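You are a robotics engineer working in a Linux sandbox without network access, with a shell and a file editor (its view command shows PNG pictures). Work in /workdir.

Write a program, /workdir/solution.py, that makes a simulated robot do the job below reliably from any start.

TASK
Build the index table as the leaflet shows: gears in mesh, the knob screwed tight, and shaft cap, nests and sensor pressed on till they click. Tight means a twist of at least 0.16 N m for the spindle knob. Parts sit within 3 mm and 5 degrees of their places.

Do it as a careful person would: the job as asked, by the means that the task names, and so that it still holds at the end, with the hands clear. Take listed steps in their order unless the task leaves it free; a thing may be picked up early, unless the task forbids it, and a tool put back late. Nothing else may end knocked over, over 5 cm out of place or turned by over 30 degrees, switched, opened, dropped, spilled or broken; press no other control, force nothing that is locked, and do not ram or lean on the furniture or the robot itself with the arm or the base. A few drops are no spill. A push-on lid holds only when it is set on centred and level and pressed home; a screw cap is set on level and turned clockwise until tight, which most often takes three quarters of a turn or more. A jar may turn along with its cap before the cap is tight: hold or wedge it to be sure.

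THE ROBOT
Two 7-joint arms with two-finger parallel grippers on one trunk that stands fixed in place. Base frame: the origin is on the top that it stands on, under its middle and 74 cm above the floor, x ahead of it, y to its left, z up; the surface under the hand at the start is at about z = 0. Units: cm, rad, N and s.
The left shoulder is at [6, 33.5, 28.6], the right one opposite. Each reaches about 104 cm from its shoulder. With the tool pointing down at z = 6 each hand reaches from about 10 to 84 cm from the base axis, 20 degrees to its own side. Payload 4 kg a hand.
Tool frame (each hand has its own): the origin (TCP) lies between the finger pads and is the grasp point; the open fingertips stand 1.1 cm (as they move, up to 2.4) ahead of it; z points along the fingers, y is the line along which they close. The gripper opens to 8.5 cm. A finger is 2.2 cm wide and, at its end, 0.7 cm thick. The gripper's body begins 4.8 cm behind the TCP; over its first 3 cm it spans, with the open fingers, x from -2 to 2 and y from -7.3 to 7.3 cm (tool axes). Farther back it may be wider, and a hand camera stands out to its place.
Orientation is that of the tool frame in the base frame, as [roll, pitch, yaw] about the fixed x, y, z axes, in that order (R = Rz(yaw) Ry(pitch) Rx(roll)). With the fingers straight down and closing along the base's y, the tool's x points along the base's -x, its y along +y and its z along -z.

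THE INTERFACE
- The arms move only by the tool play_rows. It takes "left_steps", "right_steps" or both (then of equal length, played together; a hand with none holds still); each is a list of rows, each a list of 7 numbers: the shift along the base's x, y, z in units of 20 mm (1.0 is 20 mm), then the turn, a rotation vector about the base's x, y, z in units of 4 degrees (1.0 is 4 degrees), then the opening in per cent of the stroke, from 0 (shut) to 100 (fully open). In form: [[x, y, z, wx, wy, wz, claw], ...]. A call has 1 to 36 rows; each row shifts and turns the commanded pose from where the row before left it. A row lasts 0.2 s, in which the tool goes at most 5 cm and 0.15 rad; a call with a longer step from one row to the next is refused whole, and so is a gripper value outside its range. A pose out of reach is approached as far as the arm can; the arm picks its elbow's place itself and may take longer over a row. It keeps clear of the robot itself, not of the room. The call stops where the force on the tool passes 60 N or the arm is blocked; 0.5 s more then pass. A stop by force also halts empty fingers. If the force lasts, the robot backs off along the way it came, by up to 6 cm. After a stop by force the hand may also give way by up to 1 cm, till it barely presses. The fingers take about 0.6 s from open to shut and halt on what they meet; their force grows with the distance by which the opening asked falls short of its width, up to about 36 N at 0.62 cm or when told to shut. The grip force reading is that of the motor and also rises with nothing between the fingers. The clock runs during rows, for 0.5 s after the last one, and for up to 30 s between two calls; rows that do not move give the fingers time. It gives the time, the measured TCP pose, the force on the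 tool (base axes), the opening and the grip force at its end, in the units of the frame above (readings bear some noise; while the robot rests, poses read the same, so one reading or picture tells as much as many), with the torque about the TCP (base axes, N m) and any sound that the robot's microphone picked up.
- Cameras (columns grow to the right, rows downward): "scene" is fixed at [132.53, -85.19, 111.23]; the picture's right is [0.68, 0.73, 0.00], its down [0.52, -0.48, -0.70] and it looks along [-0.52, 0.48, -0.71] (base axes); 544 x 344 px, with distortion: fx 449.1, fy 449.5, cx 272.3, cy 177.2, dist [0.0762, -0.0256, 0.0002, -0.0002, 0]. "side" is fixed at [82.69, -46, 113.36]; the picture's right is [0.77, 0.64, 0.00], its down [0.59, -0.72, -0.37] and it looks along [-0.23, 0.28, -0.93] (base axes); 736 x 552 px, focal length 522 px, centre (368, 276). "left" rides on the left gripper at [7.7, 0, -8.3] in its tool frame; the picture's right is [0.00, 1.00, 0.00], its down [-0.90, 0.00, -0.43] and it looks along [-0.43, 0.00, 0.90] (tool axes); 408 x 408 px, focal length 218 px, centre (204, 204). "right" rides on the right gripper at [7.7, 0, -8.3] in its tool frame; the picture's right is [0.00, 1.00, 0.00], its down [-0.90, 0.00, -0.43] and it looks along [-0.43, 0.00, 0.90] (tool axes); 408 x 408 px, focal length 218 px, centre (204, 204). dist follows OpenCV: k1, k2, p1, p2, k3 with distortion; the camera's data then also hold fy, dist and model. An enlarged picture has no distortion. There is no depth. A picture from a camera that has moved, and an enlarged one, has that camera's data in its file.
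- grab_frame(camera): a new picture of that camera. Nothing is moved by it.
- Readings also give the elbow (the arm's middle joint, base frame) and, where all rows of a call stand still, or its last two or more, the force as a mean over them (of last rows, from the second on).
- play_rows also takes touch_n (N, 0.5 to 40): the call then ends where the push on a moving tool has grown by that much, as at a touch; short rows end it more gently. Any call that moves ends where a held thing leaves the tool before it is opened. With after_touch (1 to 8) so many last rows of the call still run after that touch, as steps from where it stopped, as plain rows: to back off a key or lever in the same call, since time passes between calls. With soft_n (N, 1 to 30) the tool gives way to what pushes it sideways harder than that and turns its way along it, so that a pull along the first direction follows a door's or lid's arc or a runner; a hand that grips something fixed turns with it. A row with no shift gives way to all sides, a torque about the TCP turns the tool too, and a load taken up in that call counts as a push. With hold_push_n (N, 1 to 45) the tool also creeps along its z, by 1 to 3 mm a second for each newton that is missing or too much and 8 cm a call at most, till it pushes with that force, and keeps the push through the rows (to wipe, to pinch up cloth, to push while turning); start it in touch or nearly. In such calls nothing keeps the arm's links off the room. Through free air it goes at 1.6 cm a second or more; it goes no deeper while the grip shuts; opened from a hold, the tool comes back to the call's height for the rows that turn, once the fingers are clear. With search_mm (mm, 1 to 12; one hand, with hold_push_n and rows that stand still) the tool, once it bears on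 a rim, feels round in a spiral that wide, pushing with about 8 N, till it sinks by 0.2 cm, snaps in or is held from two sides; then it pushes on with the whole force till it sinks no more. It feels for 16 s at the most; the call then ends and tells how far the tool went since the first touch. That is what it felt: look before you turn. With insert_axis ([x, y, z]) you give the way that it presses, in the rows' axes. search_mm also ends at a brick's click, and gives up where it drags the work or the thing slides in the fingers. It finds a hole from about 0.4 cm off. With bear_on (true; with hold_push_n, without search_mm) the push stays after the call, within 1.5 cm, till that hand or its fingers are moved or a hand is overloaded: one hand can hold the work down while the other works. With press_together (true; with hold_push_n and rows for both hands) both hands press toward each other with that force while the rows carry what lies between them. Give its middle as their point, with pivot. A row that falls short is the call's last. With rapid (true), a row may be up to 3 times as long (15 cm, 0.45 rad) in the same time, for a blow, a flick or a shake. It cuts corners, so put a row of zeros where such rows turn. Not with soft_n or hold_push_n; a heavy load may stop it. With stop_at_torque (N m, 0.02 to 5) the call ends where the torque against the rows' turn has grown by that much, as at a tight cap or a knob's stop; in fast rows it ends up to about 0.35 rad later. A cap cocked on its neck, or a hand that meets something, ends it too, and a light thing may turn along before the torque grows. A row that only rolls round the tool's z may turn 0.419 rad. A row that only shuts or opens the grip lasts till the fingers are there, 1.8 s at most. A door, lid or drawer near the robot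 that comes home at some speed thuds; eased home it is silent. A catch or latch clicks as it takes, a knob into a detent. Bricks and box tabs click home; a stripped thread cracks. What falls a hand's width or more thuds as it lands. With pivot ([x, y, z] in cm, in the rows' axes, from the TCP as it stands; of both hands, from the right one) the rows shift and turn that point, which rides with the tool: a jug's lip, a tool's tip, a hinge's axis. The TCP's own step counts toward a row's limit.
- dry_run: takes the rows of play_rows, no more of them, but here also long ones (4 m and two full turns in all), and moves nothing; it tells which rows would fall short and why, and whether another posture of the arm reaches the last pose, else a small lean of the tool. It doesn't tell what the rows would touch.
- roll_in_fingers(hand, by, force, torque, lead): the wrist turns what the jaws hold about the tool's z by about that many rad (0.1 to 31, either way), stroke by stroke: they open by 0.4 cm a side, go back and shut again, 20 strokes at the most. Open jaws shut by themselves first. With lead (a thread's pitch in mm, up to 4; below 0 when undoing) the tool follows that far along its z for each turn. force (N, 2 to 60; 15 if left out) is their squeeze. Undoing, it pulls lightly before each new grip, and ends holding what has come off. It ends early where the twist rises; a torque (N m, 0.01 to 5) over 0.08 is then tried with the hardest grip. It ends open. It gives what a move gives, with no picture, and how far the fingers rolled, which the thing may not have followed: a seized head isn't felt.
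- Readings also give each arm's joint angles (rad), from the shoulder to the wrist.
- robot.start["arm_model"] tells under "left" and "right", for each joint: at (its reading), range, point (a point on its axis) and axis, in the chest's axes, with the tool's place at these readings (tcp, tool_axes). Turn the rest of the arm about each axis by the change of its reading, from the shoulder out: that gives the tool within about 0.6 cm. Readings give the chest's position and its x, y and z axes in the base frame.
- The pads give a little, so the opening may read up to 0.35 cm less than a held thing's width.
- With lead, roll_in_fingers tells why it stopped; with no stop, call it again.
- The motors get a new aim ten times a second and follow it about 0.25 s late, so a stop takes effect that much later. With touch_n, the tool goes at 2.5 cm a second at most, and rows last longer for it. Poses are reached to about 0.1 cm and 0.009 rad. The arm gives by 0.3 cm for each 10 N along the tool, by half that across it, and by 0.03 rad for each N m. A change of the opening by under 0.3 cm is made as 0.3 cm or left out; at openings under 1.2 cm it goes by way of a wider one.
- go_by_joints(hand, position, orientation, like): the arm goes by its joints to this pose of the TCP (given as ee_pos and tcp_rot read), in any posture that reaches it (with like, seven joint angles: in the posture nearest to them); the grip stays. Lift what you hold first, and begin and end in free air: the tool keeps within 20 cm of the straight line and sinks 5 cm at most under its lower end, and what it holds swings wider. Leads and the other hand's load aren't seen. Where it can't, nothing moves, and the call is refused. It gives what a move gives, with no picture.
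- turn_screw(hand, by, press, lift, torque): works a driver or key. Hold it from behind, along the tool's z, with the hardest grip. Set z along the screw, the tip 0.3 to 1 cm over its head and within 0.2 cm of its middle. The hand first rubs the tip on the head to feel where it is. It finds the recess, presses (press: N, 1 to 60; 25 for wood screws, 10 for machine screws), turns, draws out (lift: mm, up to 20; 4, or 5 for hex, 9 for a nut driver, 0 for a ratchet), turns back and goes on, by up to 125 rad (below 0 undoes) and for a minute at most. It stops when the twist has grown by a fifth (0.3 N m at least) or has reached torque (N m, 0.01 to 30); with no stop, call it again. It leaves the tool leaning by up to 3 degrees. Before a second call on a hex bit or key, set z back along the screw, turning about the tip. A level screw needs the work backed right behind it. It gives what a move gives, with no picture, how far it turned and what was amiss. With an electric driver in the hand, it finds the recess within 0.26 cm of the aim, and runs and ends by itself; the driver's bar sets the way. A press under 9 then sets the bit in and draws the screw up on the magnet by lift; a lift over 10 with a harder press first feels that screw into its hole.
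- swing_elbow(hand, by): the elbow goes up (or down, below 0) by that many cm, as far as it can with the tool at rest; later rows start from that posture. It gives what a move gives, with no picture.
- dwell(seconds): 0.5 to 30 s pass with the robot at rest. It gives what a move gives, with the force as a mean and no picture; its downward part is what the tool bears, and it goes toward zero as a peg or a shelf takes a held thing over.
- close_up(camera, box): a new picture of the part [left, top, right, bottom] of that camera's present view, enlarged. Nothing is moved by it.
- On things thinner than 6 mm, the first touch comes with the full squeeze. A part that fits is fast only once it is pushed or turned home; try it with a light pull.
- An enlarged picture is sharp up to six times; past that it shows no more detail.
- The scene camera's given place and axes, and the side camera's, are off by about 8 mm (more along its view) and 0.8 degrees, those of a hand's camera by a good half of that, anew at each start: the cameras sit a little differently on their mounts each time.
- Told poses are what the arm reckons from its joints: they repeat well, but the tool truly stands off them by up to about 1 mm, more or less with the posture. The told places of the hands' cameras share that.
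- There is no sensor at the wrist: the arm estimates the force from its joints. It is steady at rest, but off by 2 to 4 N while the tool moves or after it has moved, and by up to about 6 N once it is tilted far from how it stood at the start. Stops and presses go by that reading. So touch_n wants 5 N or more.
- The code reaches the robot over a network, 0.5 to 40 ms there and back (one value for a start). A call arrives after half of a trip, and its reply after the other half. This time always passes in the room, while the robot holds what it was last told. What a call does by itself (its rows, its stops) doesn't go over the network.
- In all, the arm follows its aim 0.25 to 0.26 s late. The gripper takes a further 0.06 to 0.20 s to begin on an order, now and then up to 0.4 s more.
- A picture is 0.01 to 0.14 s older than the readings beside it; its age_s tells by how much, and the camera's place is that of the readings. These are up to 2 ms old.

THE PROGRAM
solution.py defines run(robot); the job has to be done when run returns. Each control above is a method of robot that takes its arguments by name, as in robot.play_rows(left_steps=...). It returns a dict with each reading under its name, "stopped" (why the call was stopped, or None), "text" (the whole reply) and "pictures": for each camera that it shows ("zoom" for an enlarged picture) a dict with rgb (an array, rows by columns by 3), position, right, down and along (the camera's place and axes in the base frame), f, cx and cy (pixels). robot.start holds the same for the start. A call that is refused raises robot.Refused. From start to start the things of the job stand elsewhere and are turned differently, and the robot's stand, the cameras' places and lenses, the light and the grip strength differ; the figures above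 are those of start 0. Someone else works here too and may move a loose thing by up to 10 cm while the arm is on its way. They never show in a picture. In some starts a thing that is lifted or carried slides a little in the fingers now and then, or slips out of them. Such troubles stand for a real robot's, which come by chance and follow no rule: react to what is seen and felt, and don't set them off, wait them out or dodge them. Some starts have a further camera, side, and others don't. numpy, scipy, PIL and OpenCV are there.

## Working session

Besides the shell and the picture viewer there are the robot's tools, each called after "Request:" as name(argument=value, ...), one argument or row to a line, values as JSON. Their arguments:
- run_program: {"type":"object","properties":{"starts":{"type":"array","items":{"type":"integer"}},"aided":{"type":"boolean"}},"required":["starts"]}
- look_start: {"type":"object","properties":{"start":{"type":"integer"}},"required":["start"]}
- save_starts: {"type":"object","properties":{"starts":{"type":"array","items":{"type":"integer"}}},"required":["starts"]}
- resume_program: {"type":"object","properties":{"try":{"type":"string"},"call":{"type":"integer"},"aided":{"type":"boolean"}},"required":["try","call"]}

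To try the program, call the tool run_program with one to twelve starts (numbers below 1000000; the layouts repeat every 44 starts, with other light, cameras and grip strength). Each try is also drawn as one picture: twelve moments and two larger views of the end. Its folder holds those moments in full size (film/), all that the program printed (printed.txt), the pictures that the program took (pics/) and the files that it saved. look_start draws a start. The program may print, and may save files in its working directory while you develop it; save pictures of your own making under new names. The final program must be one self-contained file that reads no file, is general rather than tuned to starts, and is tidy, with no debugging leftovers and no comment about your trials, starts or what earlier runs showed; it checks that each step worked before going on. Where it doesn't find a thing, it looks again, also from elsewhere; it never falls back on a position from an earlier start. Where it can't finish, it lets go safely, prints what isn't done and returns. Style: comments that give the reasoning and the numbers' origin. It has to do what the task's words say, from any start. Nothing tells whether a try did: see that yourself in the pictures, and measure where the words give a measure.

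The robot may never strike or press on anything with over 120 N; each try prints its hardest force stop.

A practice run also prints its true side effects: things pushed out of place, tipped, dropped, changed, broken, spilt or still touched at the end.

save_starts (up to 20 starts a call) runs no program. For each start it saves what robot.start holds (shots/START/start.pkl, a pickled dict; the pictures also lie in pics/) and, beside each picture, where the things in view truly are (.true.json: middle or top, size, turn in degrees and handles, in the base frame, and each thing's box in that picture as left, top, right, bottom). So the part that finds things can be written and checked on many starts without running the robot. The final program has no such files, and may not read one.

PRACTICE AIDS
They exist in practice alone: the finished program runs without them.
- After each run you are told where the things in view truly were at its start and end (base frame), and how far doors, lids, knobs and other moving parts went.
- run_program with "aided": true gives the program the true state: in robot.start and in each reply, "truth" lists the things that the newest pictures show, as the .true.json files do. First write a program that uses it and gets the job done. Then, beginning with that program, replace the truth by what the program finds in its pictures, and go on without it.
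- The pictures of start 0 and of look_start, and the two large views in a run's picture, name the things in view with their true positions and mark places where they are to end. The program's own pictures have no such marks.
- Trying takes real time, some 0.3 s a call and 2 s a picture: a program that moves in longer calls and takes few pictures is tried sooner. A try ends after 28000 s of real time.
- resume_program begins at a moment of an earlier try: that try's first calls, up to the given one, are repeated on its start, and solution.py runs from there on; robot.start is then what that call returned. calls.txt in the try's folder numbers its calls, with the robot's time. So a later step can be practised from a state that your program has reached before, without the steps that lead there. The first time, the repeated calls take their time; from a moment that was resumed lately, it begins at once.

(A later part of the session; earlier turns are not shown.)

```bash
cd /workdir && cat src/30_body.py src/40_arm.py
```

```text
# ---------------------------------------------------------------- the robot's shape and reach

CAMERA = Pose(np.array([7.7, 0.0, -8.3]), np.array([[0, 1, 0], [-0.9026, 0, -0.4304], [-0.4304, 0, 0.9026]]).T)
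FULL_GAP = 8.5

# The trunk as balls (x, y, z, radius): its foot, the clamp on it and the pole that leans back.
TRUNK = np.array([(0, 0, 2.2, 5.5), (0, 0, 6, 5.0), *((x, 0, 11, 3.8) for x in (0, -4, -8)),
                  *((x, y, 10.8, 2.0) for x in (3.7, 6.2) for y in (-1.3, 1.3)),
                  *((-0.29 * (z - 12), 0, z, 3.2) for z in range(14, 90, 4))], float)

# The arm as (link, height with the arm stretched upright, radius); the joints' housings are the thick spots.
ARM_BALLS = np.array([(0, 3, 4.3), (0, 8, 5.2), (0, 13, 5.0), (0, 18, 5.2), (0, 23, 6.2), (0, 28.6, 7.4),
                      (1, 35, 6.8), (1, 42, 5.8), (2, 49.6, 5.2), (2, 57, 5.8), (2, 64, 6.8), (2, 70.7, 7.6),
                      (3, 77, 6.6), (3, 84, 5.2), (4, 91.5, 4.6), (4, 97, 5.4), (4, 102.1, 6.4),
                      (5, 107, 5.4), (5, 112, 4.2), (6, 116.5, 4.2), (6, 121, 4.2), (6, 124.5, 3.9)])
COLUMN, FOREARM, WRIST = 7, 14, 17      # where these begin among the balls; the column all but stands still


def tip_ahead(gap):
    """How far the fingertips stand ahead of the TCP: they swing on links 5.7 long, from 1.1 ahead
    when open to 2.4 when shut."""
    return 1.1 + 0.93 * (np.sqrt(5.7 ** 2 - (gap / 2 - 0.5) ** 2) - 4.3)


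def hand_balls(gap):
    """The hand in the tool's frame: the wrist's module, the camera and the fingers' links, which
    are the first twelve, then the pads."""
    tip, half = tip_ahead(gap), gap / 2
    balls = [(5.6, y, -15.3, 2.3) for y in (-3, 0, 3)] + [(8.6, 0, -9.8, 2.4)]
    for side in (1, -1):
        balls += [(0, side * 3.6, -7.5, 2.5), (0, side * (3.2 + 0.5 * half), tip - 7.4, 2.1),
                  (0, side * (2.0 + 0.8 * half), tip - 5.4, 2.0), (0, side * (half + 1.3), tip - 3.6, 1.6)]
    for side, x in grid((1, -1), (-0.7, 0, 0.7)):
        balls += [(x, side * (half + 0.9), tip - back, 0.8) for back in (2.4, 1.5)]
        balls += [(x, side * (half + 0.4), tip - 0.45, 0.45)]
    return np.array(balls)


class Chain:
    """An arm's kinematics, from the told model turned back to all joints at 0."""

    def __init__(self, start, side):
        model = start["arm_model"][side]
        chest = Pose(np.array(start["chest position"], float), np.array(start["chest axes"], float).T)
        self.axis = np.array(model["axis"]) @ chest.axes.T
        self.axis /= norm(self.axis)[:, None]
        self.point, self.limits = chest(model["point"]), np.array(model["range"])
        turns, shifts = (part[0] for part in self.links(-np.array([model["at"]])))
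        self.axis = np.einsum("kij,kj->ki", turns, self.axis)
        self.point = np.einsum("kij,kj->ki", turns, self.point) + shifts
        self.tool = Pose(shifts[6], turns[6]) * chest * Pose(np.array(model["tcp"]), np.array(model["tool_axes"]).T)
        self.shoulder = np.r_[self.point[0, :2], self.point[1, 2]]

    def links(self, joints):
        turn, shift, turns, shifts = np.eye(3)[None], np.zeros((1, 3)), [], []
        for axis, point, angle in zip(self.axis, self.point, joints.T):
            own = spin(axis, angle)
            shift = shift + np.einsum("nij,nj->ni", turn, point - own @ point)
            turn = turn @ own
            turns.append(turn)
            shifts.append(shift)
        return np.stack(turns, 1), np.stack(shifts, 1)

    def forward(self, joints):
        turns, shifts = self.links(np.atleast_2d(joints))
        return turns[:, 6] @ self.tool.at + shifts[:, 6], turns[:, 6] @ self.tool.axes

    def inverse(self, places, axes):
        """Joints for tool poses, and which poses are in reach. The third joint is kept at 0, so
        the elbow stands straight above the line from shoulder to wrist: clear of things on the
        bench and of the walls. A closed form, then Newton steps for the links' small offsets."""
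        places, axes = np.broadcast_arrays(np.reshape(places, (-1, 3, 1)), np.reshape(axes, (-1, 3, 3)))
        places = places[..., 0]
        upper, fore = np.diff(self.point[[1, 3, 5], 2])
        wrist = places - (self.tool.at[2] - self.point[5, 2]) * axes[:, :, 2] - self.shoulder
        q = np.zeros((len(wrist), 7))
        bend = ((wrist ** 2).sum(1) - upper ** 2 - fore ** 2) / (2 * upper * fore)
        q[:, 0] = np.arctan2(wrist[:, 1], wrist[:, 0])
        q[:, 3] = np.arccos(np.clip(bend, -1, 0.99))
        q[:, 1] = (np.arctan2(norm(wrist[:, :2]), wrist[:, 2])
                   - np.arctan2(fore * np.sin(q[:, 3]), upper + fore * np.cos(q[:, 3])))
        rest = (spin(UP, q[:, 0]) @ spin((0, 1, 0), q[:, 1] + q[:, 3])).transpose(0, 2, 1) @ axes @ self.tool.axes.T
        way = np.where(rest[:, 0, 2] >= 0, 1, -1)
        q[:, 4] = np.arctan2(way * rest[:, 1, 2], way * rest[:, 0, 2])
        q[:, 5] = way * np.arccos(np.clip(rest[:, 2, 2], -1, 1))
        q[:, 6] = np.arctan2(way * rest[:, 2, 1], -way * rest[:, 2, 0])
        q *= np.sign(self.axis[:, 1] + self.axis[:, 2])
        for _ in range(4):
            turns, shifts = self.links(q)
            tip = turns[:, 6] @ self.tool.at + shifts[:, 6]
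            left = axes @ (turns[:, 6] @ self.tool.axes).transpose(0, 2, 1)
            error = np.c_[places - tip, 15 * (left - left.transpose(0, 2, 1))[:, (2, 0, 1), (1, 2, 0)]]
            about = np.einsum("nkij,kj->nki", turns, self.axis)
            through = np.einsum("nkij,kj->nki", turns, self.point) + shifts
            effect = np.concatenate([np.cross(about, tip[:, None] - through), 30 * about], 2)
            effect[:, 2] = 0
            step = effect @ np.linalg.solve(effect.transpose(0, 2, 1) @ effect + 0.5 * np.eye(6), error[..., None])
            q += np.clip(step[..., 0], -0.3, 0.3)
        # A nearly straight elbow or wrist makes small tool moves into large joint moves.
        straight = (np.abs(q[:, 5]) < 0.2) & ((np.abs(q[:, 4]) > 0.5) | (np.abs(q[:, 1]) < 0.4))
        usable = (self.slack(q) > 0.08) & (q[:, 3] > 0.3) & ~straight
        return q, (norm(error) < 0.1) & usable

    def slack(self, joints):
        return np.minimum(joints - self.limits[:, 0], self.limits[:, 1] - joints).min(-1)

    def balls(self, joints, in_tool):
        """Balls round the arm, and those given in the tool's frame, for each set of joints."""
        turns, shifts = self.links(np.atleast_2d(joints))
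        link = np.r_[ARM_BALLS[:, 0].astype(int), np.full(len(in_tool), 6)]
        upright = np.vstack([self.point[0] * (1, 1, 0) + ARM_BALLS[:, 1:2] * UP, self.tool(in_tool[:, :3])])
        centres = np.einsum("nkij,kj->nki", turns[:, link], upright) + shifts[:, link]
        radii = np.broadcast_to(np.r_[ARM_BALLS[:, 2], in_tool[:, 3]], centres.shape[:2])
        return np.dstack([centres, radii])


# ---------------------------------------------------------------- the bench and the arms

TALLEST = 5.2       # no loose part, seen or not, is taller
HOVER = 9.0         # the hand travels at least so far above where it takes a part
HAND_ROOM, LINK_ROOM = 2.5, 0.8     # kept free on the way; the balls round the links are generous already
SWIVEL = 2.3        # with the last joint turned further, the arm swings its elbow out to spare it
PAST_TRUNK = 1.9    # with the first joint turned further inward, the arm has to get round the trunk's pole
GUARD = 0.9         # the robot's own guard keeps all but the pads this much farther off the arms' columns


class Bench:
    """What stands where."""

    def __init__(self, plate, leaflet):
        self.plate, self.leaflet, self.loose = plate, leaflet, []
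        self.filled = []        # the seats that have their part
        self.turn = 0.0         # of the table, from the plate's axes
        self.wanted = None      # the kind that is next; only that is looked for lying any way up
        self.squeeze = 0.0      # by how much the hand may cut into the balls round it, which are up to 0.6 too wide

    @property
    def parts(self):
        return self.loose + [Part(seat.kind, self.plate * seat.pose(self.turn)) for seat in self.filled]

    def tops(self, near):
        """The flat tops that a part can have fallen on near a point, each as its middle and the
        radius that it lies within. The arm may go on for 20 before it notices the loss.
        A nest's own rim would pass for the knob."""
        under = [part for part in self.parts if not part.tilt and (self.wanted, part.kind) != (KNOB, NEST)]
        tops = [(part.pose(part.kind.body[0][1] * UP), part.kind.radius) for part in under]
        tops.append((self.plate((*PLATE_CORNERS.mean(0), PLATE_TOP)), 13.0))
        return [(middle, radius) for middle, radius in tops if norm((middle - near)[:2]) < radius + 20]

    def missing(self, kinds):
        known = [part.kind for part in self.parts]
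        return any(known.count(kind) < kind.count for kind in kinds)

    def loose_of(self, kind):
        """One that has fallen on to the machine is in the way, so it alone is given."""
        parts = [part for part in self.loose if part.kind is kind]
        return [part for part in parts if part.spot[2] > PLATE_TOP - 0.5] or parts

    def forget(self, part):
        self.loose = [other for other in self.loose if other is not part]

    def solids(self):
        return [placed_solid(s, self.plate) for s in PLATE_SOLIDS + WALLS] + [placed_solid(LEAFLET_SOLID, self.leaflet)]

    def distance(self, points, gripped=None):
        """From the points to the nearest thing on the bench, or to a wall. What of a gripped part
        and of the post in it fits between the fingers doesn't count."""
        posts = [(*self.plate((x, y, 0))[:2], radius, top) for x, y, radius, top in PLATE_POSTS]
        posts = np.array(posts + [post for part in self.parts for post in part.posts()])
        if gripped:
            wide = posts[:, 2] > gripped.kind.width / 2 + 0.15
            posts = posts[(wide & (not gripped.tilt)) | (norm(posts[:, :2] - gripped.middle[:2]) > 0.5)]
        aside = norm(points[..., None, :2] - posts[:, :2]) - posts[:, 2]
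        above = points[..., 2:] - posts[:, 3]
        nearest = np.hypot(np.maximum(aside, 0), np.maximum(above, 0)).min(-1)
        for solid in self.solids():
            nearest = np.minimum(nearest, (points @ solid[:, :3].T - solid[:, 3]).max(-1))
        return nearest

    def inset(self, points):
        """How far the points lie inside the bench's outline."""
        local = self.plate.inverse()(points)[..., :2]
        return np.minimum(local - BENCH_LOW, BENCH_HIGH - local).min(-1)


def between(balls, others):
    """The least distance of each ball from the other balls."""
    centres = balls[..., :3]
    squared = (centres ** 2).sum(-1)[..., None] - 2 * centres @ others[:, :3].T + (others[:, :3] ** 2).sum(-1)
    return (np.sqrt(np.maximum(squared, 0)) - balls[..., 3:] - others[:, 3]).min(-1)


@dataclass
class Stand:
    """A tool pose to work at, and the step from it back into free air."""
    pose: Pose
    rise: np.ndarray

    def backed(self, share=1.0):
        return self.pose.moved(share * self.rise)


class Link:
    """The robot's controls, and the newest readings that they gave."""

    def __init__(self, robot):
        self.robot, self.now, self.snaps = robot, robot.start, 0

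    def call(self, control, **arguments):
        try:
            self.now = {**self.now, **getattr(self.robot, control)(**arguments)}
        except self.robot.Refused as refusal:
            raise Refusal(f"{control} was refused: {refusal}") from None
        self.snaps += bool(re.search("heard:.*(snap|click)", self.now["text"]))
        if "out of reach" in self.now["text"]:
            self.now["stopped"] = self.now["stopped"] or "out of reach"
        return self.now


class Arm:
    def __init__(self, link, side):
        self.link, self.side, self.chain = link, side, Chain(link.now, side)
        self.bench = self.other = None
        self.aim, self.opening = self.pose, FULL_GAP        # as last ordered
        self.held = None                # a part, with its pose in the tool's frame
        self.mount = np.zeros(6)        # the correction of the camera's told place
        self.plate = None               # the plate as this arm measured it
        self.bench_tint = self.rest = None
        self.stand = None               # where it is at work, if not in free air
        self.failures = []              # tool poses at which it was stopped or got nowhere

    def reading(self, name):
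        return np.array(self.link.now[f"{self.side}_{name}"], float)

    @property
    def pose(self):
        return Pose(self.reading("ee_pos"), Rotation.from_euler("xyz", self.reading("tcp_rot")).as_matrix())

    @property
    def joints(self):
        return self.reading("joint angles")

    @property
    def gap(self):
        return float(self.reading("finger_gap"))

    def holds(self):
        """The pads give by up to 0.35, so a held part reads that much narrower at most."""
        return -0.6 < self.gap - self.held.kind.width < 0.4

    def in_tool(self):
        return np.vstack([hand_balls(self.gap)] + ([self.held.balls()] if self.held else []))

    def balls(self):
        return self.chain.balls(self.joints, self.in_tool())[0]

    def balls_at_rest(self):
        if self.rest is None:
            return self.balls()[:COLUMN]
        return self.chain.balls(self.chain.inverse(self.rest.at, self.rest.axes)[0], hand_balls(FULL_GAP)[:12])[0]

    # -------- what is in reach

    def clearance(self, joints, in_tool, floor, gripped=None, other=None):
        """For each set of joints the least room round the hand, and that round the arm's links.
        Unless its balls are given, the other arm is taken to be at rest."""
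        other = self.other.balls_at_rest() if other is None else other
        others, rooms = np.vstack([TRUNK, other[COLUMN:]]), []
        for batch in np.array_split(joints, len(joints) // 100 + 1):
            balls = self.chain.balls(batch, in_tool)
            room = np.minimum(self.bench.distance(balls[..., :3], gripped), balls[..., 2] - floor) - balls[..., 3]
            columns = between(balls, other[:COLUMN])
            own = between(balls[:, FOREARM:], balls[0, :COLUMN - 1])
            columns[:, FOREARM:] = np.minimum(columns[:, FOREARM:], own)
            room = np.minimum(room, np.minimum(between(balls, others), columns - GUARD * (balls[..., 3] > 1)) - 0.5)
            rooms.append(np.c_[room[:, WRIST:].min(1), room[:, COLUMN:WRIST].min(1)])
        return np.vstack(rooms)

    def rate(self, places, axes, rises, gaps, gripped=None):
        """How good it is to work at each of these tool poses, coming straight from its rise, with
        the fingers at any of the gaps: the room, less a cost for strained joints and for an earlier
        failure there; -inf if it can't, or has failed there twice."""
        places, axes, rises = np.broadcast_arrays(*(np.reshape(each, (-1, 3, width))
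                                                    for each, width in ((places, 1), (axes, 3), (rises, 1))))
        failed = np.zeros(len(places))
        for pose in self.failures:
            failed += (norm(places[..., 0] - pose.at) < 2) & ((axes * pose.axes).sum((1, 2)) > 1 + 2 * np.cos(0.4))
        worth, live = np.full(len(places), -np.inf), np.flatnonzero(failed < 2)
        hand = np.vstack([hand_balls(gap) for gap in gaps])
        room, strain = np.full(len(places), 2.5), np.zeros(len(places))
        for share in (0, 1, 0.15, 0.4, 0.7) if rises.any() else (0,):
            if not len(live):
                return worth
            joints, fine = self.chain.inverse((places + share * rises)[live, :, 0], axes[live])
            fine &= np.abs(joints[:, 6]) < SWIVEL
            live, joints = live[fine], joints[fine]
            if len(live):
                # The fingertips may go down to the bench; all else keeps off it.
                free = self.clearance(joints, hand, -2.0, gripped)
                low = (self.chain.balls(joints, hand_balls(gaps[-1])[:12]) @ (0, 0, 1, -1))[:, COLUMN:].min(1)
                room[live] = np.minimum(room[live], free.min(1))
                # Strained are a straight elbow, a joint near its end, and an arm swung round behind the trunk.
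                tight = [0.7 - joints[:, 3], 0.4 - self.chain.slack(joints), np.abs(joints[:, 0]) - PAST_TRUNK]
                strain[live] = np.maximum(strain[live], 3 * np.maximum(tight, 0).sum(0) + 0.1 * joints[:, 6] ** 2)
                live = live[(free + self.bench.squeeze > (0.1, LINK_ROOM)).all(1) & (low > 0.3)]
        worth[live] = (room - strain - 2 * failed)[live]
        return worth

    # -------- moving

    def play(self, poses, **options):
        """One row to each pose; gives why the move was stopped, if it was. Rows count from the
        ordered pose, so that is kept track of; where the tool gave way or stopped, it is read."""
        rows, last = [], self.aim
        for pose in poses:
            turn = Rotation.from_matrix(pose.axes @ last.axes.T).as_rotvec()
            rows.append([*map(float, (pose.at - last.at) / 2), *map(float, np.degrees(turn) / 4),
                         float(100 * self.opening / FULL_GAP)])
            last = pose
        stopped = self.link.call("play_rows", **{f"{self.side}_steps": rows}, **options)["stopped"]
        self.aim = self.pose if stopped or "hold_push_n" in options else last
        return stopped

    def line(self, goal, step=3.0, **options):
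        shift, turn = goal.at - self.aim.at, Rotation.from_matrix(goal.axes @ self.aim.axes.T).as_rotvec()
        count = min(int(max(norm(shift) / step, norm(turn) / 0.13)) + 1, 36)
        return self.play([self.aim.moved(shift * k / count, turn * k / count) for k in range(1, count + 1)], **options)

    def set_gap(self, gap):
        self.opening = min(gap, FULL_GAP)
        self.play([self.aim])

    def sweep(self, a, b):
        """Postures along the straight way between two, so close that no ball can skip a thing."""
        return np.linspace(a, b, int(np.abs(b - a) @ (25, 25, 15, 20, 10, 10, 4)) + 2)

    def route(self, goal):
        """Postures that lead to the goal with room all round: straight, or else through a web of
        random postures whose legs are tested only when the shortest way wants them."""
        ends, random = np.array([self.joints, goal]), np.random.default_rng(0)
        room = partial(self.clearance, in_tool=self.in_tool(), floor=TALLEST, other=self.other.balls())
        at_ends = room(ends) - 0.3

        def clear(joints):
            """An end may be cramped; the room asked for grows with the way from it."""
            away = np.abs(joints[:, None] - ends)[..., :6].max(-1, keepdims=True)
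            return (room(joints) > np.minimum((at_ends + growth * away).min(1), (HAND_ROOM, LINK_ROOM))).all(1)

        for count, growth in ((0, 6), (150, 6), (400, 3), (900, 0)):
            nodes = np.vstack([ends, self.waypoints(ends, count, random)])
            nodes = nodes[clear(nodes)]
            free = lru_cache(None)(lambda a, b: clear(self.sweep(nodes[a], nodes[b])).all())
            if free(0, 1):
                return [goal]
            # Long legs cost extra, as they are seldom free; starting and stopping costs as much as 0.3 rad.
            moves = np.abs(nodes[:, None] - nodes)[..., :6].max(-1)
            cost = 0.3 + moves + 0.5 * moves ** 2
            for _ in range(count):
                before, way = dijkstra(cost, indices=1, return_predecessors=True)[1], [0]
                while before[way[-1]] >= 0:
                    way.append(before[way[-1]])
                if way[-1] != 1:
                    break
                blocked = next((leg for leg in zip(way, way[1:]) if not free(*leg)), None)
                if not blocked:
                    short = [0]
                    while short[-1] != 1:
                        short.append(next(k for k in way[::-1] if free(short[-1], k)))
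                    return nodes[short[1:]]
                cost[blocked] = cost[blocked[::-1]] = np.inf
        raise Cramped(f"the {self.side} arm finds no free way")

    def waypoints(self, ends, count, random):
        """Random postures near or between the ends, and folded ones with the fingers down, which
        pass over the leaflet and stay off the walls."""
        nodes = ends[0] + np.clip(random.uniform(-0.5, 1.5, (count, 1)), 0, 1) * (ends[1] - ends[0])
        spread = random.uniform(0.1, 0.7, (count, 1)) * (0.8, 0.7, 0, 0.8, 0.3, 0.6, 0.3)
        nodes += spread * random.normal(size=(count, 7))
        folded = nodes[::2]
        folded[:, 1], folded[:, 3] = random.uniform((-0.6, 0.8), (0.6, 2.3), (len(folded), 2)).T
        folded[:, 4], folded[:, 5] = 0.3 * folded[:, 4], np.pi - folded[:, 1] - folded[:, 3]
        usable = (self.chain.slack(nodes) > 0.15) & (nodes[:, 3] > 0.5) & (np.abs(nodes[:, 6]) < SWIVEL)
        usable &= np.abs(nodes[:, 5]) > 0.4     # it isn't to halt with two of the wrist's axes in line
        return nodes[usable] * (1, 1, 0, 1, 1, 1, 1)

    def swing(self, joints, splits=3):
        """Straight to a posture. Where that would bow out by 20 or sink by 5, the robot takes a way
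        of its own, whatever stands there; so a wide arc is made in parts, as is a refused move."""
        way = np.linspace(self.joints, joints, 11)
        places, axes = self.chain.forward(way)
        bow = norm(places - np.linspace(places[0], places[-1], len(way))).max()
        if bow < 14 and places[:, 2].min() > places[[0, -1], 2].min() - 3:
            try:
                reply = self.link.call("go_by_joints", hand=self.side, position=places[-1].tolist(),
                                       orientation=Rotation.from_matrix(axes[-1]).as_euler("xyz").tolist(),
                                       like=joints.tolist())
            except Refusal:
                if not splits:
                    raise
                splits -= 1
            else:
                self.aim = self.pose
                if reply["stopped"]:
                    raise Trouble(f"the {self.side} arm was stopped on its way: {reply['stopped']}")
                return
        # It halts near the middle, but not with two of the wrist's axes in line.
        self.swing(max(way[[5, 4, 6, 3, 7]], key=lambda posture: min(abs(posture[5]), 0.3)), splits)
        self.swing(joints, splits)

    def travel(self, goal):
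        """To a tool pose in free air. It goes by joints, since rows let the elbow wander."""
        joints, fine = self.chain.inverse(goal.at, goal.axes)
        if not fine[0]:
            raise Cramped(f"the {self.side} arm can't reach there")
        for posture in self.route(joints[0]):
            self.swing(posture)

    def approach(self, stand):
        try:
            self.travel(stand.backed())
        except Cramped:
            self.failures += [stand.pose] * 2
            raise
        self.stand = stand

    def fail(self, trouble):
        """Gives up at this stand, which makes others more likely to be chosen."""
        self.failures.append(self.stand.pose)
        raise Trouble(trouble)

    def back_out(self):
        """Back into free air, in the line along which it came."""
        if self.stand:
            rise = self.stand.rise
            if self.line(self.aim.moved(rise * (self.stand.backed().at[2] - self.aim.at[2]) / rise[2]), 2.0):
                raise Trouble(f"the {self.side} hand was stopped on its way up")
            self.stand = None

    def choose_rest(self):
        """Folded up beside its own column, where it is least in the other arm's way."""
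        headings, heights = grid(span(2.6, 0.2), (24, 38, 46)).T
        places = self.chain.shoulder * (1, 1, 0) + np.c_[30 * np.cos(headings), 30 * np.sin(headings), heights]
        axes = fingers_down(headings + np.pi)
        joints, fine = self.chain.inverse(places, axes)
        lack = np.maximum((HAND_ROOM + 1, LINK_ROOM) - self.clearance(joints, hand_balls(FULL_GAP), TALLEST), 0)
        outward = np.sign(self.chain.shoulder[1]) * 1.2
        best = np.argmin(np.where(fine, np.abs(headings - outward) + 0.01 * heights + 10 * lack.sum(1), np.inf))
        self.rest = Pose(places[best], axes[best])

    def park(self):
        if norm(self.pose.at - self.rest.at) > 2:
            self.travel(self.rest)

    # -------- looking

    def camera(self, pose=None):
        return (pose or self.pose) * CAMERA

    def view(self, picture):
        hidden = [TRUNK + (0, 0, 0, 0.5), self.other.balls() + (0, 0, 0, 0.5),
                  self.chain.balls(self.joints, hand_balls(self.gap))[0]]
        return View(picture, self.mount, np.vstack(hidden), self.bench.solids(), self.bench_tint)

    def look(self):
        return self.view(self.link.call("grab_frame", camera=self.side)["pictures"][self.side])

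    def zoom(self, point, radius):
        """An enlarged picture of what lies within the radius of a point."""
        wide = self.link.robot.start["pictures"][self.side]
        size, local = len(wide["rgb"]), self.camera().inverse()(point)
        depth = max(local[2], 1.0)
        half = np.clip(wide["f"] * radius / depth, size / 12, size / 2)     # sharp up to six times
        middle = np.clip(local[:2] / depth * wide["f"] + (wide["cx"], wide["cy"]), half, size - half)
        corners = [int(round(value)) for value in (*(middle - half), *(middle + half))]
        return self.view(self.link.call("close_up", camera=self.side, box=corners)["pictures"]["zoom"])
```

```bash
cd /workdir && cat src/50_look.py; ls runs | tail -8; ls runs/033* | head -20
```

```text
# ---------------------------------------------------------------- measuring and searching

def calibration_stands(arm):
    """Three poses over the spindle, as far turned from each other as can be, and one a step aside."""
    plate = arm.bench.plate
    toward = (arm.chain.shoulder - plate.at) * (1, 1, 0)
    toward /= norm(toward)
    headings = np.arctan2(toward[1], toward[0]) + span(2.2, 0.1)
    stands = []
    for back in (0, 4, 8, 12, 16):
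        place = plate.at + back * toward + 18 * UP
        free = headings[arm.rate(place, fingers_down(headings), 0 * UP, [FULL_GAP]) > -1]
        if len(free) and np.ptp(free) > 2:
            stands = [Pose(place, fingers_down(heading)) for heading in free[[0, len(free) // 2, -1]]]
            break
    if not stands:
        raise Trouble(f"the {arm.side} hand can't get over the plate")
    stands.sort(key=lambda pose: arm.chain.inverse(pose.at, pose.axes)[0][0, 6] * -arm.joints[6])
    steps = 9 * ring(1, 0)[:, 0] + 4 * UP
    worth = arm.rate(stands[-1].at + steps, stands[-1].axes, 0 * UP, [FULL_GAP]) + 0.02 * steps @ stands[-1].axes[:, 0]
    return stands + [stands[-1].moved(steps[worth.argmax()])] * int(worth.max() > -np.inf)


def calibrate(arm):
    """Measures the plate and the camera's mount together. Turning the hand about its own axis
    moves the mount's error round the plate, which stays."""
    plate = arm.bench.plate
    sightings = []

    def misfit(values):
        errors = []
        for view, points, pixels in sightings:
            view.mount(values[:6])
            errors.append((view.pixel(arm.bench.plate.moved(values[6:9], values[9:])(points)) - pixels).ravel())
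        # A camera sits within about 0.4 and 0.008 of its told place, the bench within 0.1 of level 0.
        spread = (0.4, 0.4, 0.4, 0.008, 0.008, 0.008, 3, 3, 0.05, 0.002, 0.002, 0.1)
        return np.r_[np.concatenate(errors), 2 * values / spread]

    def sight(view, wire, pose):
        if view.support(wire, pose) > SURE:
            placed = placed_wire(wire, pose)
            shown = view.shown(placed)
            sightings.append((view, wire[shown, 0], view.pixel(placed[shown, 0])))
            return True
        return False

    good = 0
    for stand in calibration_stands(arm):
        arm.travel(stand)
        view = arm.zoom(plate((1.5, 0, PLATE_TOP)), 15)
        view.solids = []        # the plate's rough place must not hide its true edges
        pose = match_plate(view, plate)
        if not sight(view, PLATE_WIRE, pose):
            continue
        view = arm.zoom(pose(SPINDLE_TOP * UP), 2.5)
        wire = np.vstack([SPINDLE_WIRE, flanks(0.595, 8.0, 10.3, pose.inverse()(view.pose.at))])
        pose = view.search(wire, [pose], 0.4, 0.02)
        good += sight(view, wire, view.refine(wire, pose, (0.1, 0.1, *[FIXED] * 4)))
        fit = least_squares(misfit, np.zeros(12), x_scale="jac")
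        arm.mount, plate = fit.x[:6], arm.bench.plate.moved(fit.x[6:9], fit.x[9:])
    if good < 3:
        raise Trouble(f"the {arm.side} camera doesn't make out the plate")
    arm.plate = plate


def open_bench(view, bench):
    """The pixels in which bare bench or a new part is to be expected."""
    known = [part.balls() for part in bench.parts]
    spindle = [[*bench.plate((0, 0, z)), 1.0] for z in range(3, 13)]
    solids = [solid + (0, 0, 0, 0.5) for solid in bench.solids()]
    pixels = grid(*map(np.arange, view.size[::-1]))[:, ::-1]
    on_bench = bench.inset(view.ground(pixels, 0)).reshape(view.size[::-1]) > 1
    return on_bench & view.open_pixels(0, np.vstack([view.balls, spindle, *known]) + (0, 0, 0, 0.35), solids)


def blobs(view, clear):
    """Coloured patches among the clear pixels, the widest first: colour, pixel, width in cm."""
    found, block = [], np.ones((3, 3))
    for colour in dict.fromkeys(kind.colour for kind in KINDS):
        # Closing joins up a ring's glints, opening drops the fringes along other things' edges.
        mask = cv2.morphologyEx((view.coloured(colour) & clear).astype(np.uint8), cv2.MORPH_CLOSE, block)
        _, _, stats, centres = cv2.connectedComponentsWithStats(cv2.morphologyEx(mask, cv2.MORPH_OPEN, block))
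        for (left, top, wide, high, area), centre in zip(stats[1:], centres[1:]):
            scale = view.scale(view.ground(centre, 1.0))
            if area > max(0.8 * scale ** 2, 0.2 * max(wide, high) ** 2):    # the cap covers 2.5 square cm
                found.append((colour, np.array([left + wide / 2, top + high / 2]) - 0.5, max(wide, high) / scale))
    return sorted(found, key=lambda blob: -blob[2])


def identify(arm, view, colour, pixel, width):
    """The part that a blob of a wide picture shows, from an enlarged one; None if none fits."""
    kinds = [kind for kind in KINDS if kind.colour == colour and 0.9 * kind.radius < width < 4 * kind.radius + 3]
    if not kinds:
        return None
    close = arm.zoom(view.ground(pixel, 1.0), 1.2 * max(kind.radius + kind.height / 2 for kind in kinds) + 1)

    def guess(kind, yaw=0.0, tilt=0.0):
        level = kind.lift(tilt) if tilt else 0.8 * kind.body[0][1]
        return kind.resting(view.ground(pixel, level) * (1, 1, 0), yaw, tilt)

    fits, kind = {kind: match_part(close, guess(kind), 1.0 + 0.3 * kind.radius) for kind in kinds}, arm.bench.wanted
    if kind in kinds and arm.bench.missing([kind]) and max(fit for _, fit in fits.values()) < 0.8:
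        ways = [(0.0, 0.0), (0.0, 0.2)] if kind.wide else WAYS
        part, fit = match_best(close, [guess(kind, *way) for way in ways], 1.0 + 0.3 * (kind.radius + kind.height))
        fits[kind] = part, fit * convincing(close, part)
    part, fit = max(fits.values(), key=lambda each: each[1])
    return part if fit > SURE else None


def take_stock(arm):
    """Brings the list of loose parts up to date with a wide picture, which it gives back."""
    view, bench = arm.look(), arm.bench
    clear = open_bench(view, bench)
    if clear.mean() > 0.05:
        view.balance(clear)
        arm.bench_tint = view.bench_tint
    for part in bench.loose:
        if view.sees(part.face()).all() and view.sample(view.coloured("bench"), part.face()).mean() > 0.7:
            bench.forget(part)
    for colour, pixel, width in blobs(view, open_bench(view, bench)):
        spot = view.ground(pixel, 1.0)
        if any(norm((spot - part.middle)[:2]) < part.kind.radius for part in bench.loose):
            continue
        part = identify(arm, view, colour, pixel, width)
        if part:
            bench.loose = [p for p in bench.loose if norm(p.spot - part.spot) > p.kind.radius] + [part]
    return view


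def search_top(arm, middle, radius):
    """Looks for the wanted part on a flat top; on one not twice as wide it can only lie flat. Grey on
    grey makes no blob, so its wire is tried wherever its colour shows and there is room for it.
    Its own post leaves it room, as it may be caught on that."""
    bench, kind = arm.bench, arm.bench.wanted
    at_home = Part(kind, bench.plate * next(seat.home for seat in SEATS if seat.kind is kind))
    shifts = grid(span(radius, 0.2), span(radius, 0.2), [0.0])
    foot, core = (bench.distance(middle + shifts + height * UP, at_home) for height in (0.1, kind.radius))
    shifts = shifts[(np.abs(foot - 0.1) < 0.03) & (core > 0.5 * kind.radius)]
    if not len(shifts):
        return
    view = arm.zoom(middle, radius + 1 + kind.radius * (radius < 3))
    shifts = shifts[view.sees(middle + shifts + UP)]
    view.balls, guesses = view.balls[:0], []
    for yaw, tilt in WAYS if radius > 2 * kind.radius else WAYS[:2]:
        guess = kind.resting(middle, yaw, tilt)
        coloured = shifts[view.sample(view.coloured(kind.colour), guess.face() + shifts[:, None]).mean(1) > 0.4]
        if len(coloured):
            poses = [kind.resting(middle, yaw + aside, tilt).pose for aside in (0, 0.3, -0.3)]
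            guesses.append(Part(kind, view.scan(guess.wire, poses, coloured, 0.2)))
    part, fit = match_best(view, guesses, 0.3) if guesses else (None, 0.0)
    if fit > SURE - 0.15:
        view = arm.zoom(part.middle, kind.reach + 1)
        part, fit = match_best(view, [part, part.flipped()], 0.3)
        if fit > SURE + 0.05 and convincing(view, part):
            bench.loose.append(part)


def visible(camera, points, balls, solids):
    """Which points a hand camera shows well: off the picture's rim, near and not too flat."""
    local, rays = camera.inverse()(points), points - camera.at
    good = (np.abs(local[:, :2]).max(1) < 0.85 * local[:, 2]) & (norm(rays) < 62) & (-rays[:, 2] > 0.6 * norm(rays))
    good[good] = in_sight(camera.at, points[good], balls, solids)
    return good


def best_lookout(arm, cells, worth, random):
    """Among random poses the one from which the arm's camera shows the most of the cells' worth."""
    count, bench = 250, arm.bench
    target = cells[random.choice(len(cells), count, p=worth / worth.sum())]
    places = target + random.normal(size=(count, 3)) * (14, 14, 0) + random.uniform(20, 40, (count, 1)) * UP
    toward = arm.chain.shoulder - places
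    headings = np.arctan2(toward[:, 1], toward[:, 0]) + random.uniform(-1.5, 1.5, count)
    axes = fingers_down(headings, random.uniform(-0.9, 0.3, count))
    joints, fine = arm.chain.inverse(places, axes)
    fine &= (arm.clearance(joints, arm.in_tool(), TALLEST) > (HAND_ROOM + 1, LINK_ROOM)).all(1)
    fine &= np.abs(joints[:, 6]) < SWIVEL
    fine &= joints[:, 0] * np.sign(arm.chain.shoulder[1]) < PAST_TRUNK
    fixed, solids, best = np.vstack([TRUNK, arm.other.balls_at_rest()]), bench.solids(), (0.0, None)
    for k in np.flatnonzero(fine):
        pose = Pose(places[k], axes[k])
        balls = np.vstack([fixed, arm.chain.balls(joints[k], hand_balls(arm.gap))[0]]) + (0, 0, 0, 1)
        gain = worth[visible(arm.camera(pose), cells, balls, solids)].sum()
        gain /= 4 + np.abs(joints[k] - arm.joints).max()
        if gain > best[0]:
            best = (gain, pose)
    return best


033_start247
033_start251
033_start253
033_start255
033_start258
033_start262
033_start265
033_start268
runs/033_start239:
calls.txt
film
film.png
pics
printed.txt
solution.py

runs/033_start241:
calls.txt
film
film.png
pics
printed.txt
solution.py

runs/033_start243:
calls.txt
film
film.png
```

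```bash
cd /workdir && cat runs/033_start258/printed.txt; wc -l runs/033_start258/calls.txt; tail -60 runs/033_start258/calls.txt | cut -c1-200; ls runs/033_start258/pics | tail -30; cat dev/wrap.py dev/state.py dev/x8.py
```

```text
Note: the large gear has to be taken another way.
Note: the large gear has to be taken another way.
Note: the large gear has to be taken another way.
Note: the large gear has to be taken another way.
Note: the left hand was stopped on its way up.
Note: the left arm was stopped on its way: stopped (left hand): the held thing left the tool; the commanded pose is now the measured one.
Note: no arm can take the nest.
Note: no arm can take the nest.
Note: no arm can take the nest.
Note: no arm can take the nest.
Note: no arm can take the nest.
Note: no arm can take the nest.
Note: no arm can take the nest.
Note: no arm can take the nest.
Note: no arm can take the nest.
Note: no arm can take the nest.
Note: no arm can take the nest.
Note: no arm can take the nest.
Note: no arm can take the nest.
Note: no arm can take the nest.
Not done: fitting the nest, fitting the position sensor.
413 runs/033_start258/calls.txt
354 844.6 s go_by_joints
355 846.8 s go_by_joints
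356 847.7 s go_by_joints
357 847.7 s grab_frame
358 847.9 s close_up
359 852.1 s play_rows
360 853.0 s play_rows
361 854.5 s play_rows
362 856.0 s go_by_joints
363 857.9 s go_by_joints
364 862.6 s go_by_joints
365 862.6 s close_up
366 865.6 s play_rows
367 865.6 s close_up
368 867.6 s play_rows
369 869.5 s play_rows
370 871.6 s play_rows
371 873.8 s play_rows
372 875.9 s play_rows
373 876.9 s play_rows
374 878.4 s play_rows
375 878.4 s close_up
376 879.1 s close_up
377 880.2 s play_rows
378 884.4 s go_by_joints
379 884.4 s grab_frame
380 884.7 s close_up
381 884.9 s close_up
382 889.3 s play_rows
383 890.9 s play_rows
384 892.4 s play_rows
385 896.7 s go_by_joints
386 900.0 s play_rows
387 902.7 s play_rows
388 903.6 s play_rows
389 905.1 s play_rows
390 906.0 s play_rows
391 907.3 s go_by_joints
392 907.3 s grab_frame
393 907.6 s close_up
394 912.0 s play_rows
395 913.6 s play_rows
396 915.2 s play_rows
397 917.4 s go_by_joints
398 918.4 s dwell
399 919.5 s play_rows
400 921.3 s go_by_joints
401 924.9 s go_by_joints
402 924.9 s close_up
403 925.6 s close_up
404 932.9 s go_by_joints
405 934.0 s go_by_joints
406 934.0 s close_up
407 941.0 s go_by_joints
408 941.0 s close_up
409 942.4 s go_by_joints
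410 942.4 s close_up
411 942.5 s grab_frame
412 942.8 s close_up
413 979.4 s go_by_joints
414_zoom.json
414_zoom.png
422_zoom.json
422_zoom.png
423_zoom.json
423_zoom.png
426_left.json
426_left.png
427_zoom.json
427_zoom.png
428_zoom.json
428_zoom.png
440_left.json
440_left.png
441_zoom.json
441_zoom.png
450_zoom.json
450_zoom.png
451_zoom.json
451_zoom.png
454_zoom.json
454_zoom.png
456_zoom.json
456_zoom.png
458_zoom.json
458_zoom.png
459_left.json
459_left.png
460_zoom.json
460_zoom.png


# ======== dev wrapper
import time, pickle, os, resource, sys
np.set_printoptions(precision=2, suppress=True, linewidth=200)
_n = [0]
_REPLAY = os.environ.get('REPLAY')
_log = sys.stdout if _REPLAY else open('dev.txt', 'w')
def log(*a): print(*a, file=_log, flush=True)
class Rec:
    def __init__(s, robot):
        s.r = robot; s.start = robot.start; s.Refused = robot.Refused
        s.f = None if _REPLAY else open('log.pkl', 'wb'); s.dump('start', {}, robot.start)
    def dump(s, name, k, r):
        if not s.f: return
        if isinstance(r, dict):
            r = dict(r); r['pictures'] = {c: {**p, 'rgb': cv2.imencode('.png', np.asarray(p['rgb']))[1]} for c, p in (r.get('pictures') or {}).items()}
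        pickle.dump((name, k, r), s.f); s.f.flush()
    def __getattr__(s, name):
        def f(**k):
            try: r = getattr(s.r, name)(**k)
            except s.Refused as e:
                s.dump(name, k, str(e)); log('   REFUSED', name, e); raise
            _n[0] += 1; s.dump(name, k, r)
            extra = [l for l in r['text'].split('\n') if not l.startswith(('time', 'left_', 'right_', 'chest', 'left joints', 'right joints', 'truth'))] if name not in ('close_up', 'grab_frame') else []
            if extra: log('   #%d t=%.1f %s' % (_n[0], r['time'], name), {a: b for a, b in k.items() if 'steps' not in a and a not in ('like', 'position', 'orientation')}, ' | '.join(extra)[:400])
            return r
        return f
_support = View.support
_k = [0]
def _draw(self, wire, pose):
    out = _support(self, wire, pose)
    if os.environ.get('DRAW'):
        wire = self.place(wire, pose)
        im = cv2.resize((255 * (self.rgb[:, :, ::-1] / 255.) ** .7).astype(np.uint8), None, fx=1.0, fy=1.0)
        for u in self.pixel(wire[self.shown(wire), 0]):
            cv2.circle(im, (int(u[0] * 16), int(u[1] * 16)), 12, (255, 0, 255), -1, cv2.LINE_AA, 4)
        cv2.putText(im, '%.2f' % out, (3, 400), 0, 0.5, (0, 255, 255), 1)
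        _k[0] += 1; cv2.imwrite('%s/f%03d_%03d.png' % (os.environ['DRAW'], _n[0], _k[0]), im)
    return out
View.support = _draw
_identify = identify
def identify(arm, view, colour, pixel, width):
    p = _identify(arm, view, colour, pixel, width)
    log('  blob #%d' % _n[0], colour, view.ground(pixel, 1.0)[:2], 'w %.1f' % width, '->', p and (p.kind.name, p.pose.at[:2], round(np.degrees(p.yaw)), round(np.degrees(p.tilt))))
    return p
_check = Job.check_hold
def _check_hold(self, arm):
    h = arm.held.pose
    try: _check(self, arm)
    finally: f = arm.held.pose; log('   hold #%d' % _n[0], arm.side, f.at - h.at, Rotation.from_matrix(f.axes @ h.axes.T).as_rotvec() * 57.3, 'gap', arm.gap)
Job.check_hold = _check_hold
def report(t): log('  TROUBLE', t)
_run = run
def run(robot):
    t = time.time()
    try: _run(Rec(robot))
    except Exception:
        import traceback; log(traceback.format_exc()); raise
    finally: print('real %.0f cpu %.0f rss %d' % (time.time() - t, time.process_time(), resource.getrusage(0).ru_maxrss / 1024))
def _logged(name, show):
    inner = globals()[name]
    def f(*a, **k):
        r = inner(*a, **k); log('   %s #%d' % (name, _n[0]), *show(r, *a)); return r
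    globals()[name] = f
_logged('match_table', lambda r, *a: ('%.1f' % np.degrees(wrap(r[0], np.pi / 2)), 'fit %.2f' % r[1]))
_logged('match_seated', lambda r, v, g: (r[0].pose.at - g.pose.at, 'fit %.2f' % r[1]))
_logged('search_top', lambda r, arm, m, rad: (m, [(p.spot, round(p.tilt, 1)) for p in arm.bench.loose_of(arm.bench.wanted)]))
_logged('find_plate', lambda r, *a: ('%.2f' % r[1],))
_logged('find_leaflet', lambda r, *a: ('%.2f' % r[1], r[0].at, round(np.degrees(r[0].yaw))))
_fit, _straighten, _peg = Job.fit, Job.straighten, Job.find_peg
def _f(self, seat): log('STEP', seat.kind.name, 't', self.link.now['time']); return _fit(self, seat)
def _s(self): log('STEP straighten t', self.link.now['time']); return _straighten(self)
def _p(self, arm, place): r = _peg(self, arm, place); log('   peg', r - place.at); return r
Job.fit, Job.straighten, Job.find_peg = _f, _s, _p
"""state.py RUN call : replays with the run's own build up to a call, and pickles the job's state (as plain data)"""
import sys,os,numpy as np,pickle,importlib.util
os.environ['REPLAY']='1'
from replay import *
run=sys.argv[1]
spec=importlib.util.spec_from_file_location('sol','../runs/%s/solution.py'%run); S=importlib.util.module_from_spec(spec); sys.modules['sol']=S; spec.loader.exec_module(S)
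S.log=lambda *a:None
want=set(map(int,sys.argv[2:])); pl=lambda p:p and (p.at.copy(),p.axes.copy())
_fit=S.Job.fit
def fit(j,seat):
    n=S._n[0]
    due=[w for w in want if w<=n]
    r=None
    try: return _fit(j,seat)
    except S.Cramped:
        b=j.bench; now={k:v for k,v in j.link.now.items() if k!='pictures'}
        d=dict(now=now,plate=pl(b.plate),leaflet=pl(b.leaflet),loose=[(p.kind.name,*pl(p.pose)) for p in b.loose],filled=[S.SEATS.index(s) for s in b.filled],turn=b.turn,seat=S.SEATS.index(seat),
           arms=[dict(plate=pl(a.plate),rest=pl(a.rest),failures=[pl(f) for f in a.failures]) for a in j.arms],active=j.arms.index(j.active),start={k:v for k,v in j.link.robot.start.items() if k!='pictures'})
        os.makedirs('st',exist_ok=True); f='st/%s_%d.pkl'%(run,S._n[0])
        if not os.path.exists(f): pickle.dump(d,open(f,'wb')); print(f,flush=True)
        if len(sys.argv)<3: raise End('done')
        raise
S.Job.fit=fit
try: S.run(Robot('../runs/'+run))
except End as e: print(e)


# ======== dev: lets some parts fall over the machine, then goes on
_set_on = Job.set_on
_state = {}
def _truth(self, name):
    out = {}
    for cam in ('scene', self.active.side):
        t = self.link.call('grab_frame', camera=cam).get('truth') or []
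        for t in (t.get('things', []) if isinstance(t, dict) else t):
            if isinstance(t, dict) and name in str(t.get('name')) and 'centre' in t: out[tuple(t['centre'])] = t
    for c, t in out.items(): log('   TRUTH', self.bench.plate.inverse()(c), 'tilt', t.get('tilt'))
def set_on(self, arm, seat, turn):
    if not _state:
        rng = _state['rng'] = np.random.default_rng(int(abs(self.link.robot.start['left_ee_pos'][0]) * 100))
        _state['todo'] = set(rng.choice([0, 2, 3, 5, 6, 7, 9, 11, 1, 4], 3, replace=False, p=np.array([1]*8 + [.4, .4]) / 8.8))
        _state['old'] = int(abs(self.link.robot.start['left_ee_pos'][0]) * 100) in [4044, 4526, 4069, 4590, 3854, 4262]
        if not _state['old']: _state['todo'] = set(rng.choice([0, 2, 3, 5, 6, 7, 9, 11, 1, 4], 3, replace=False))
        log('DROPS', sorted(_state['todo']))
    k, rng = SEATS.index(seat), _state['rng']
    if k not in _state['todo']: return _set_on(self, arm, seat, turn)
    _state['todo'].remove(k)
    place = arm.plate * seat.pose(self.bench.turn) * Pose.flat(0, 0, 0, turn)
    way = (arm.pose.at - place.at) * (1, 1, 0); off = rng.choice([0, 2.5, 5, 8, 11]); way *= off / norm(way)
    goals = [place.moved((CARRY - seat.home.at[2]) * UP + way) * arm.held.pose.inverse()]
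    if not _state['old']:
        for p in sorted(self.bench.loose, key=lambda p: -norm(p.spot - arm.pose.at)):
            a = rng.uniform(0, 7); d = rng.uniform(0.3, 0.9) * (p.kind.radius + seat.kind.radius) * np.array([np.cos(a), np.sin(a), 0])
            goals.insert(0, Pose(p.spot + d + (0, 0, arm.pose.at[2] + rng.uniform(0, 6)), arm.pose.axes))
    for goal in goals:
        try: arm.travel(goal); way = goal.at - place.at; break
        except Trouble: pass
    else: return _set_on(self, arm, seat, turn)
    arm.set_gap(seat.kind.width + 2); self.link.call('dwell', seconds=1.5); arm.set_gap(0)
    log('DROP #%d' % _n[0], seat.kind.name, 'off', off, 'at', self.bench.plate.inverse()(place.at + way)[:2]); _truth(self, seat.kind.name)
    raise Trouble('dropped')
Job.set_on = set_on
```

View /workdir/runs/033_start258/film.png

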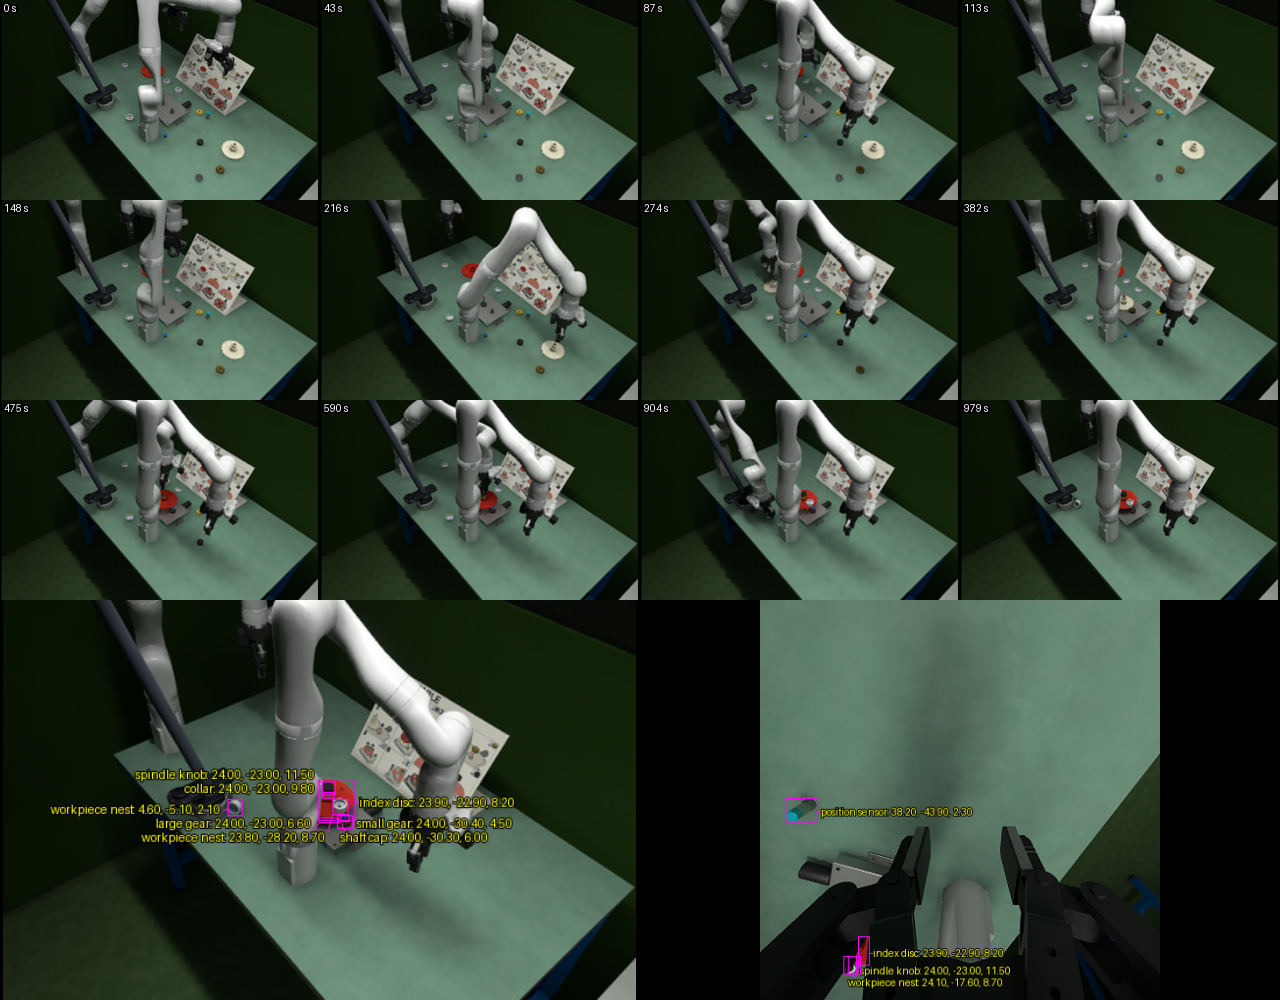

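```bash
cd /workdir/dev && cat pm.py | head -30; python pm.py 4 400 033_start258:440-460 && cat ld.py k11.py | head -80
```

```text
"""pm.py cols size RUN:name ... -> dev/a.png (from pics/)"""
import sys,cv2,glob,numpy as np
cols,S=int(sys.argv[1]),int(sys.argv[2]); ims=[]
for a in sys.argv[3:]:
    run,ns=a.split(':')
    lo,hi=(ns.split('-')*2)[:2]
    for f in sorted(glob.glob('/workdir/runs/%s/pics/*.png'%run)):
        n=int(f.split('/')[-1].split('_')[0])
        if int(lo)<=n<=int(hi):
            im=cv2.resize((255*(cv2.imread(f)/255)**.6).astype(np.uint8),(S,S),interpolation=cv2.INTER_AREA)
            cv2.putText(im,run[-3:]+':'+f.split('/')[-1][:-4],(3,14),0,.5,(0,255,255),1); ims.append(im)
while len(ims)%cols: ims.append(0*ims[0])
cv2.imwrite('/workdir/dev/a.png',np.vstack([np.hstack(ims[i:i+cols]) for i in range(0,len(ims),cols)]))
import pickle,numpy as np,core as C
np.set_printoptions(precision=2,suppress=True,linewidth=200)
K={k.name:k for k in C.KINDS}
class R:
    class Refused(Exception): pass
def load(f):
    d=pickle.load(open(f,'rb')); r=R(); r.start=d['start']; j=C.Job(r); j.link.now=d['now']; P=lambda p:p and C.Pose(*p)
    b=j.bench=C.Bench(P(d['plate']),P(d['leaflet'])); b.loose=[C.Part(K[x[0]],C.Pose(*x[1:])) for x in d['loose']]; b.filled=[C.SEATS[i] for i in d['filled']]; b.turn=d['turn']
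    for a,x in zip(j.arms,d['arms']): a.bench=b; a.plate=P(x['plate']); a.rest=P(x['rest']); a.failures=[P(f) for f in x['failures']]; a.aim=a.pose
    j.active=j.arms[d['active']]; seat=C.SEATS[d['seat']]; b.wanted=seat.kind
    return j,seat
from ld import *
import sys,time
for f in sys.argv[1:]:
  j,seat=load(f)
  for sq in (0,.3,.6,.9):
    j.bench.squeeze=sq; t=time.time()
    lean,ratings=j.seat_ratings(seat)
    try: arm,part,g,s=j.moving_plan(seat.kind,list(ratings)); print(f,sq,arm.side,g.pose.at,g.pose.axes[:,2],g.rise,'->',s.pose.at,'%.0fs'%(time.time()-t)); arm.route(arm.chain.inverse(g.backed().at,g.pose.axes)[0][0]); break
    except C.Trouble as e: print(f,sq,e,'%.0fs'%(time.time()-t))
```

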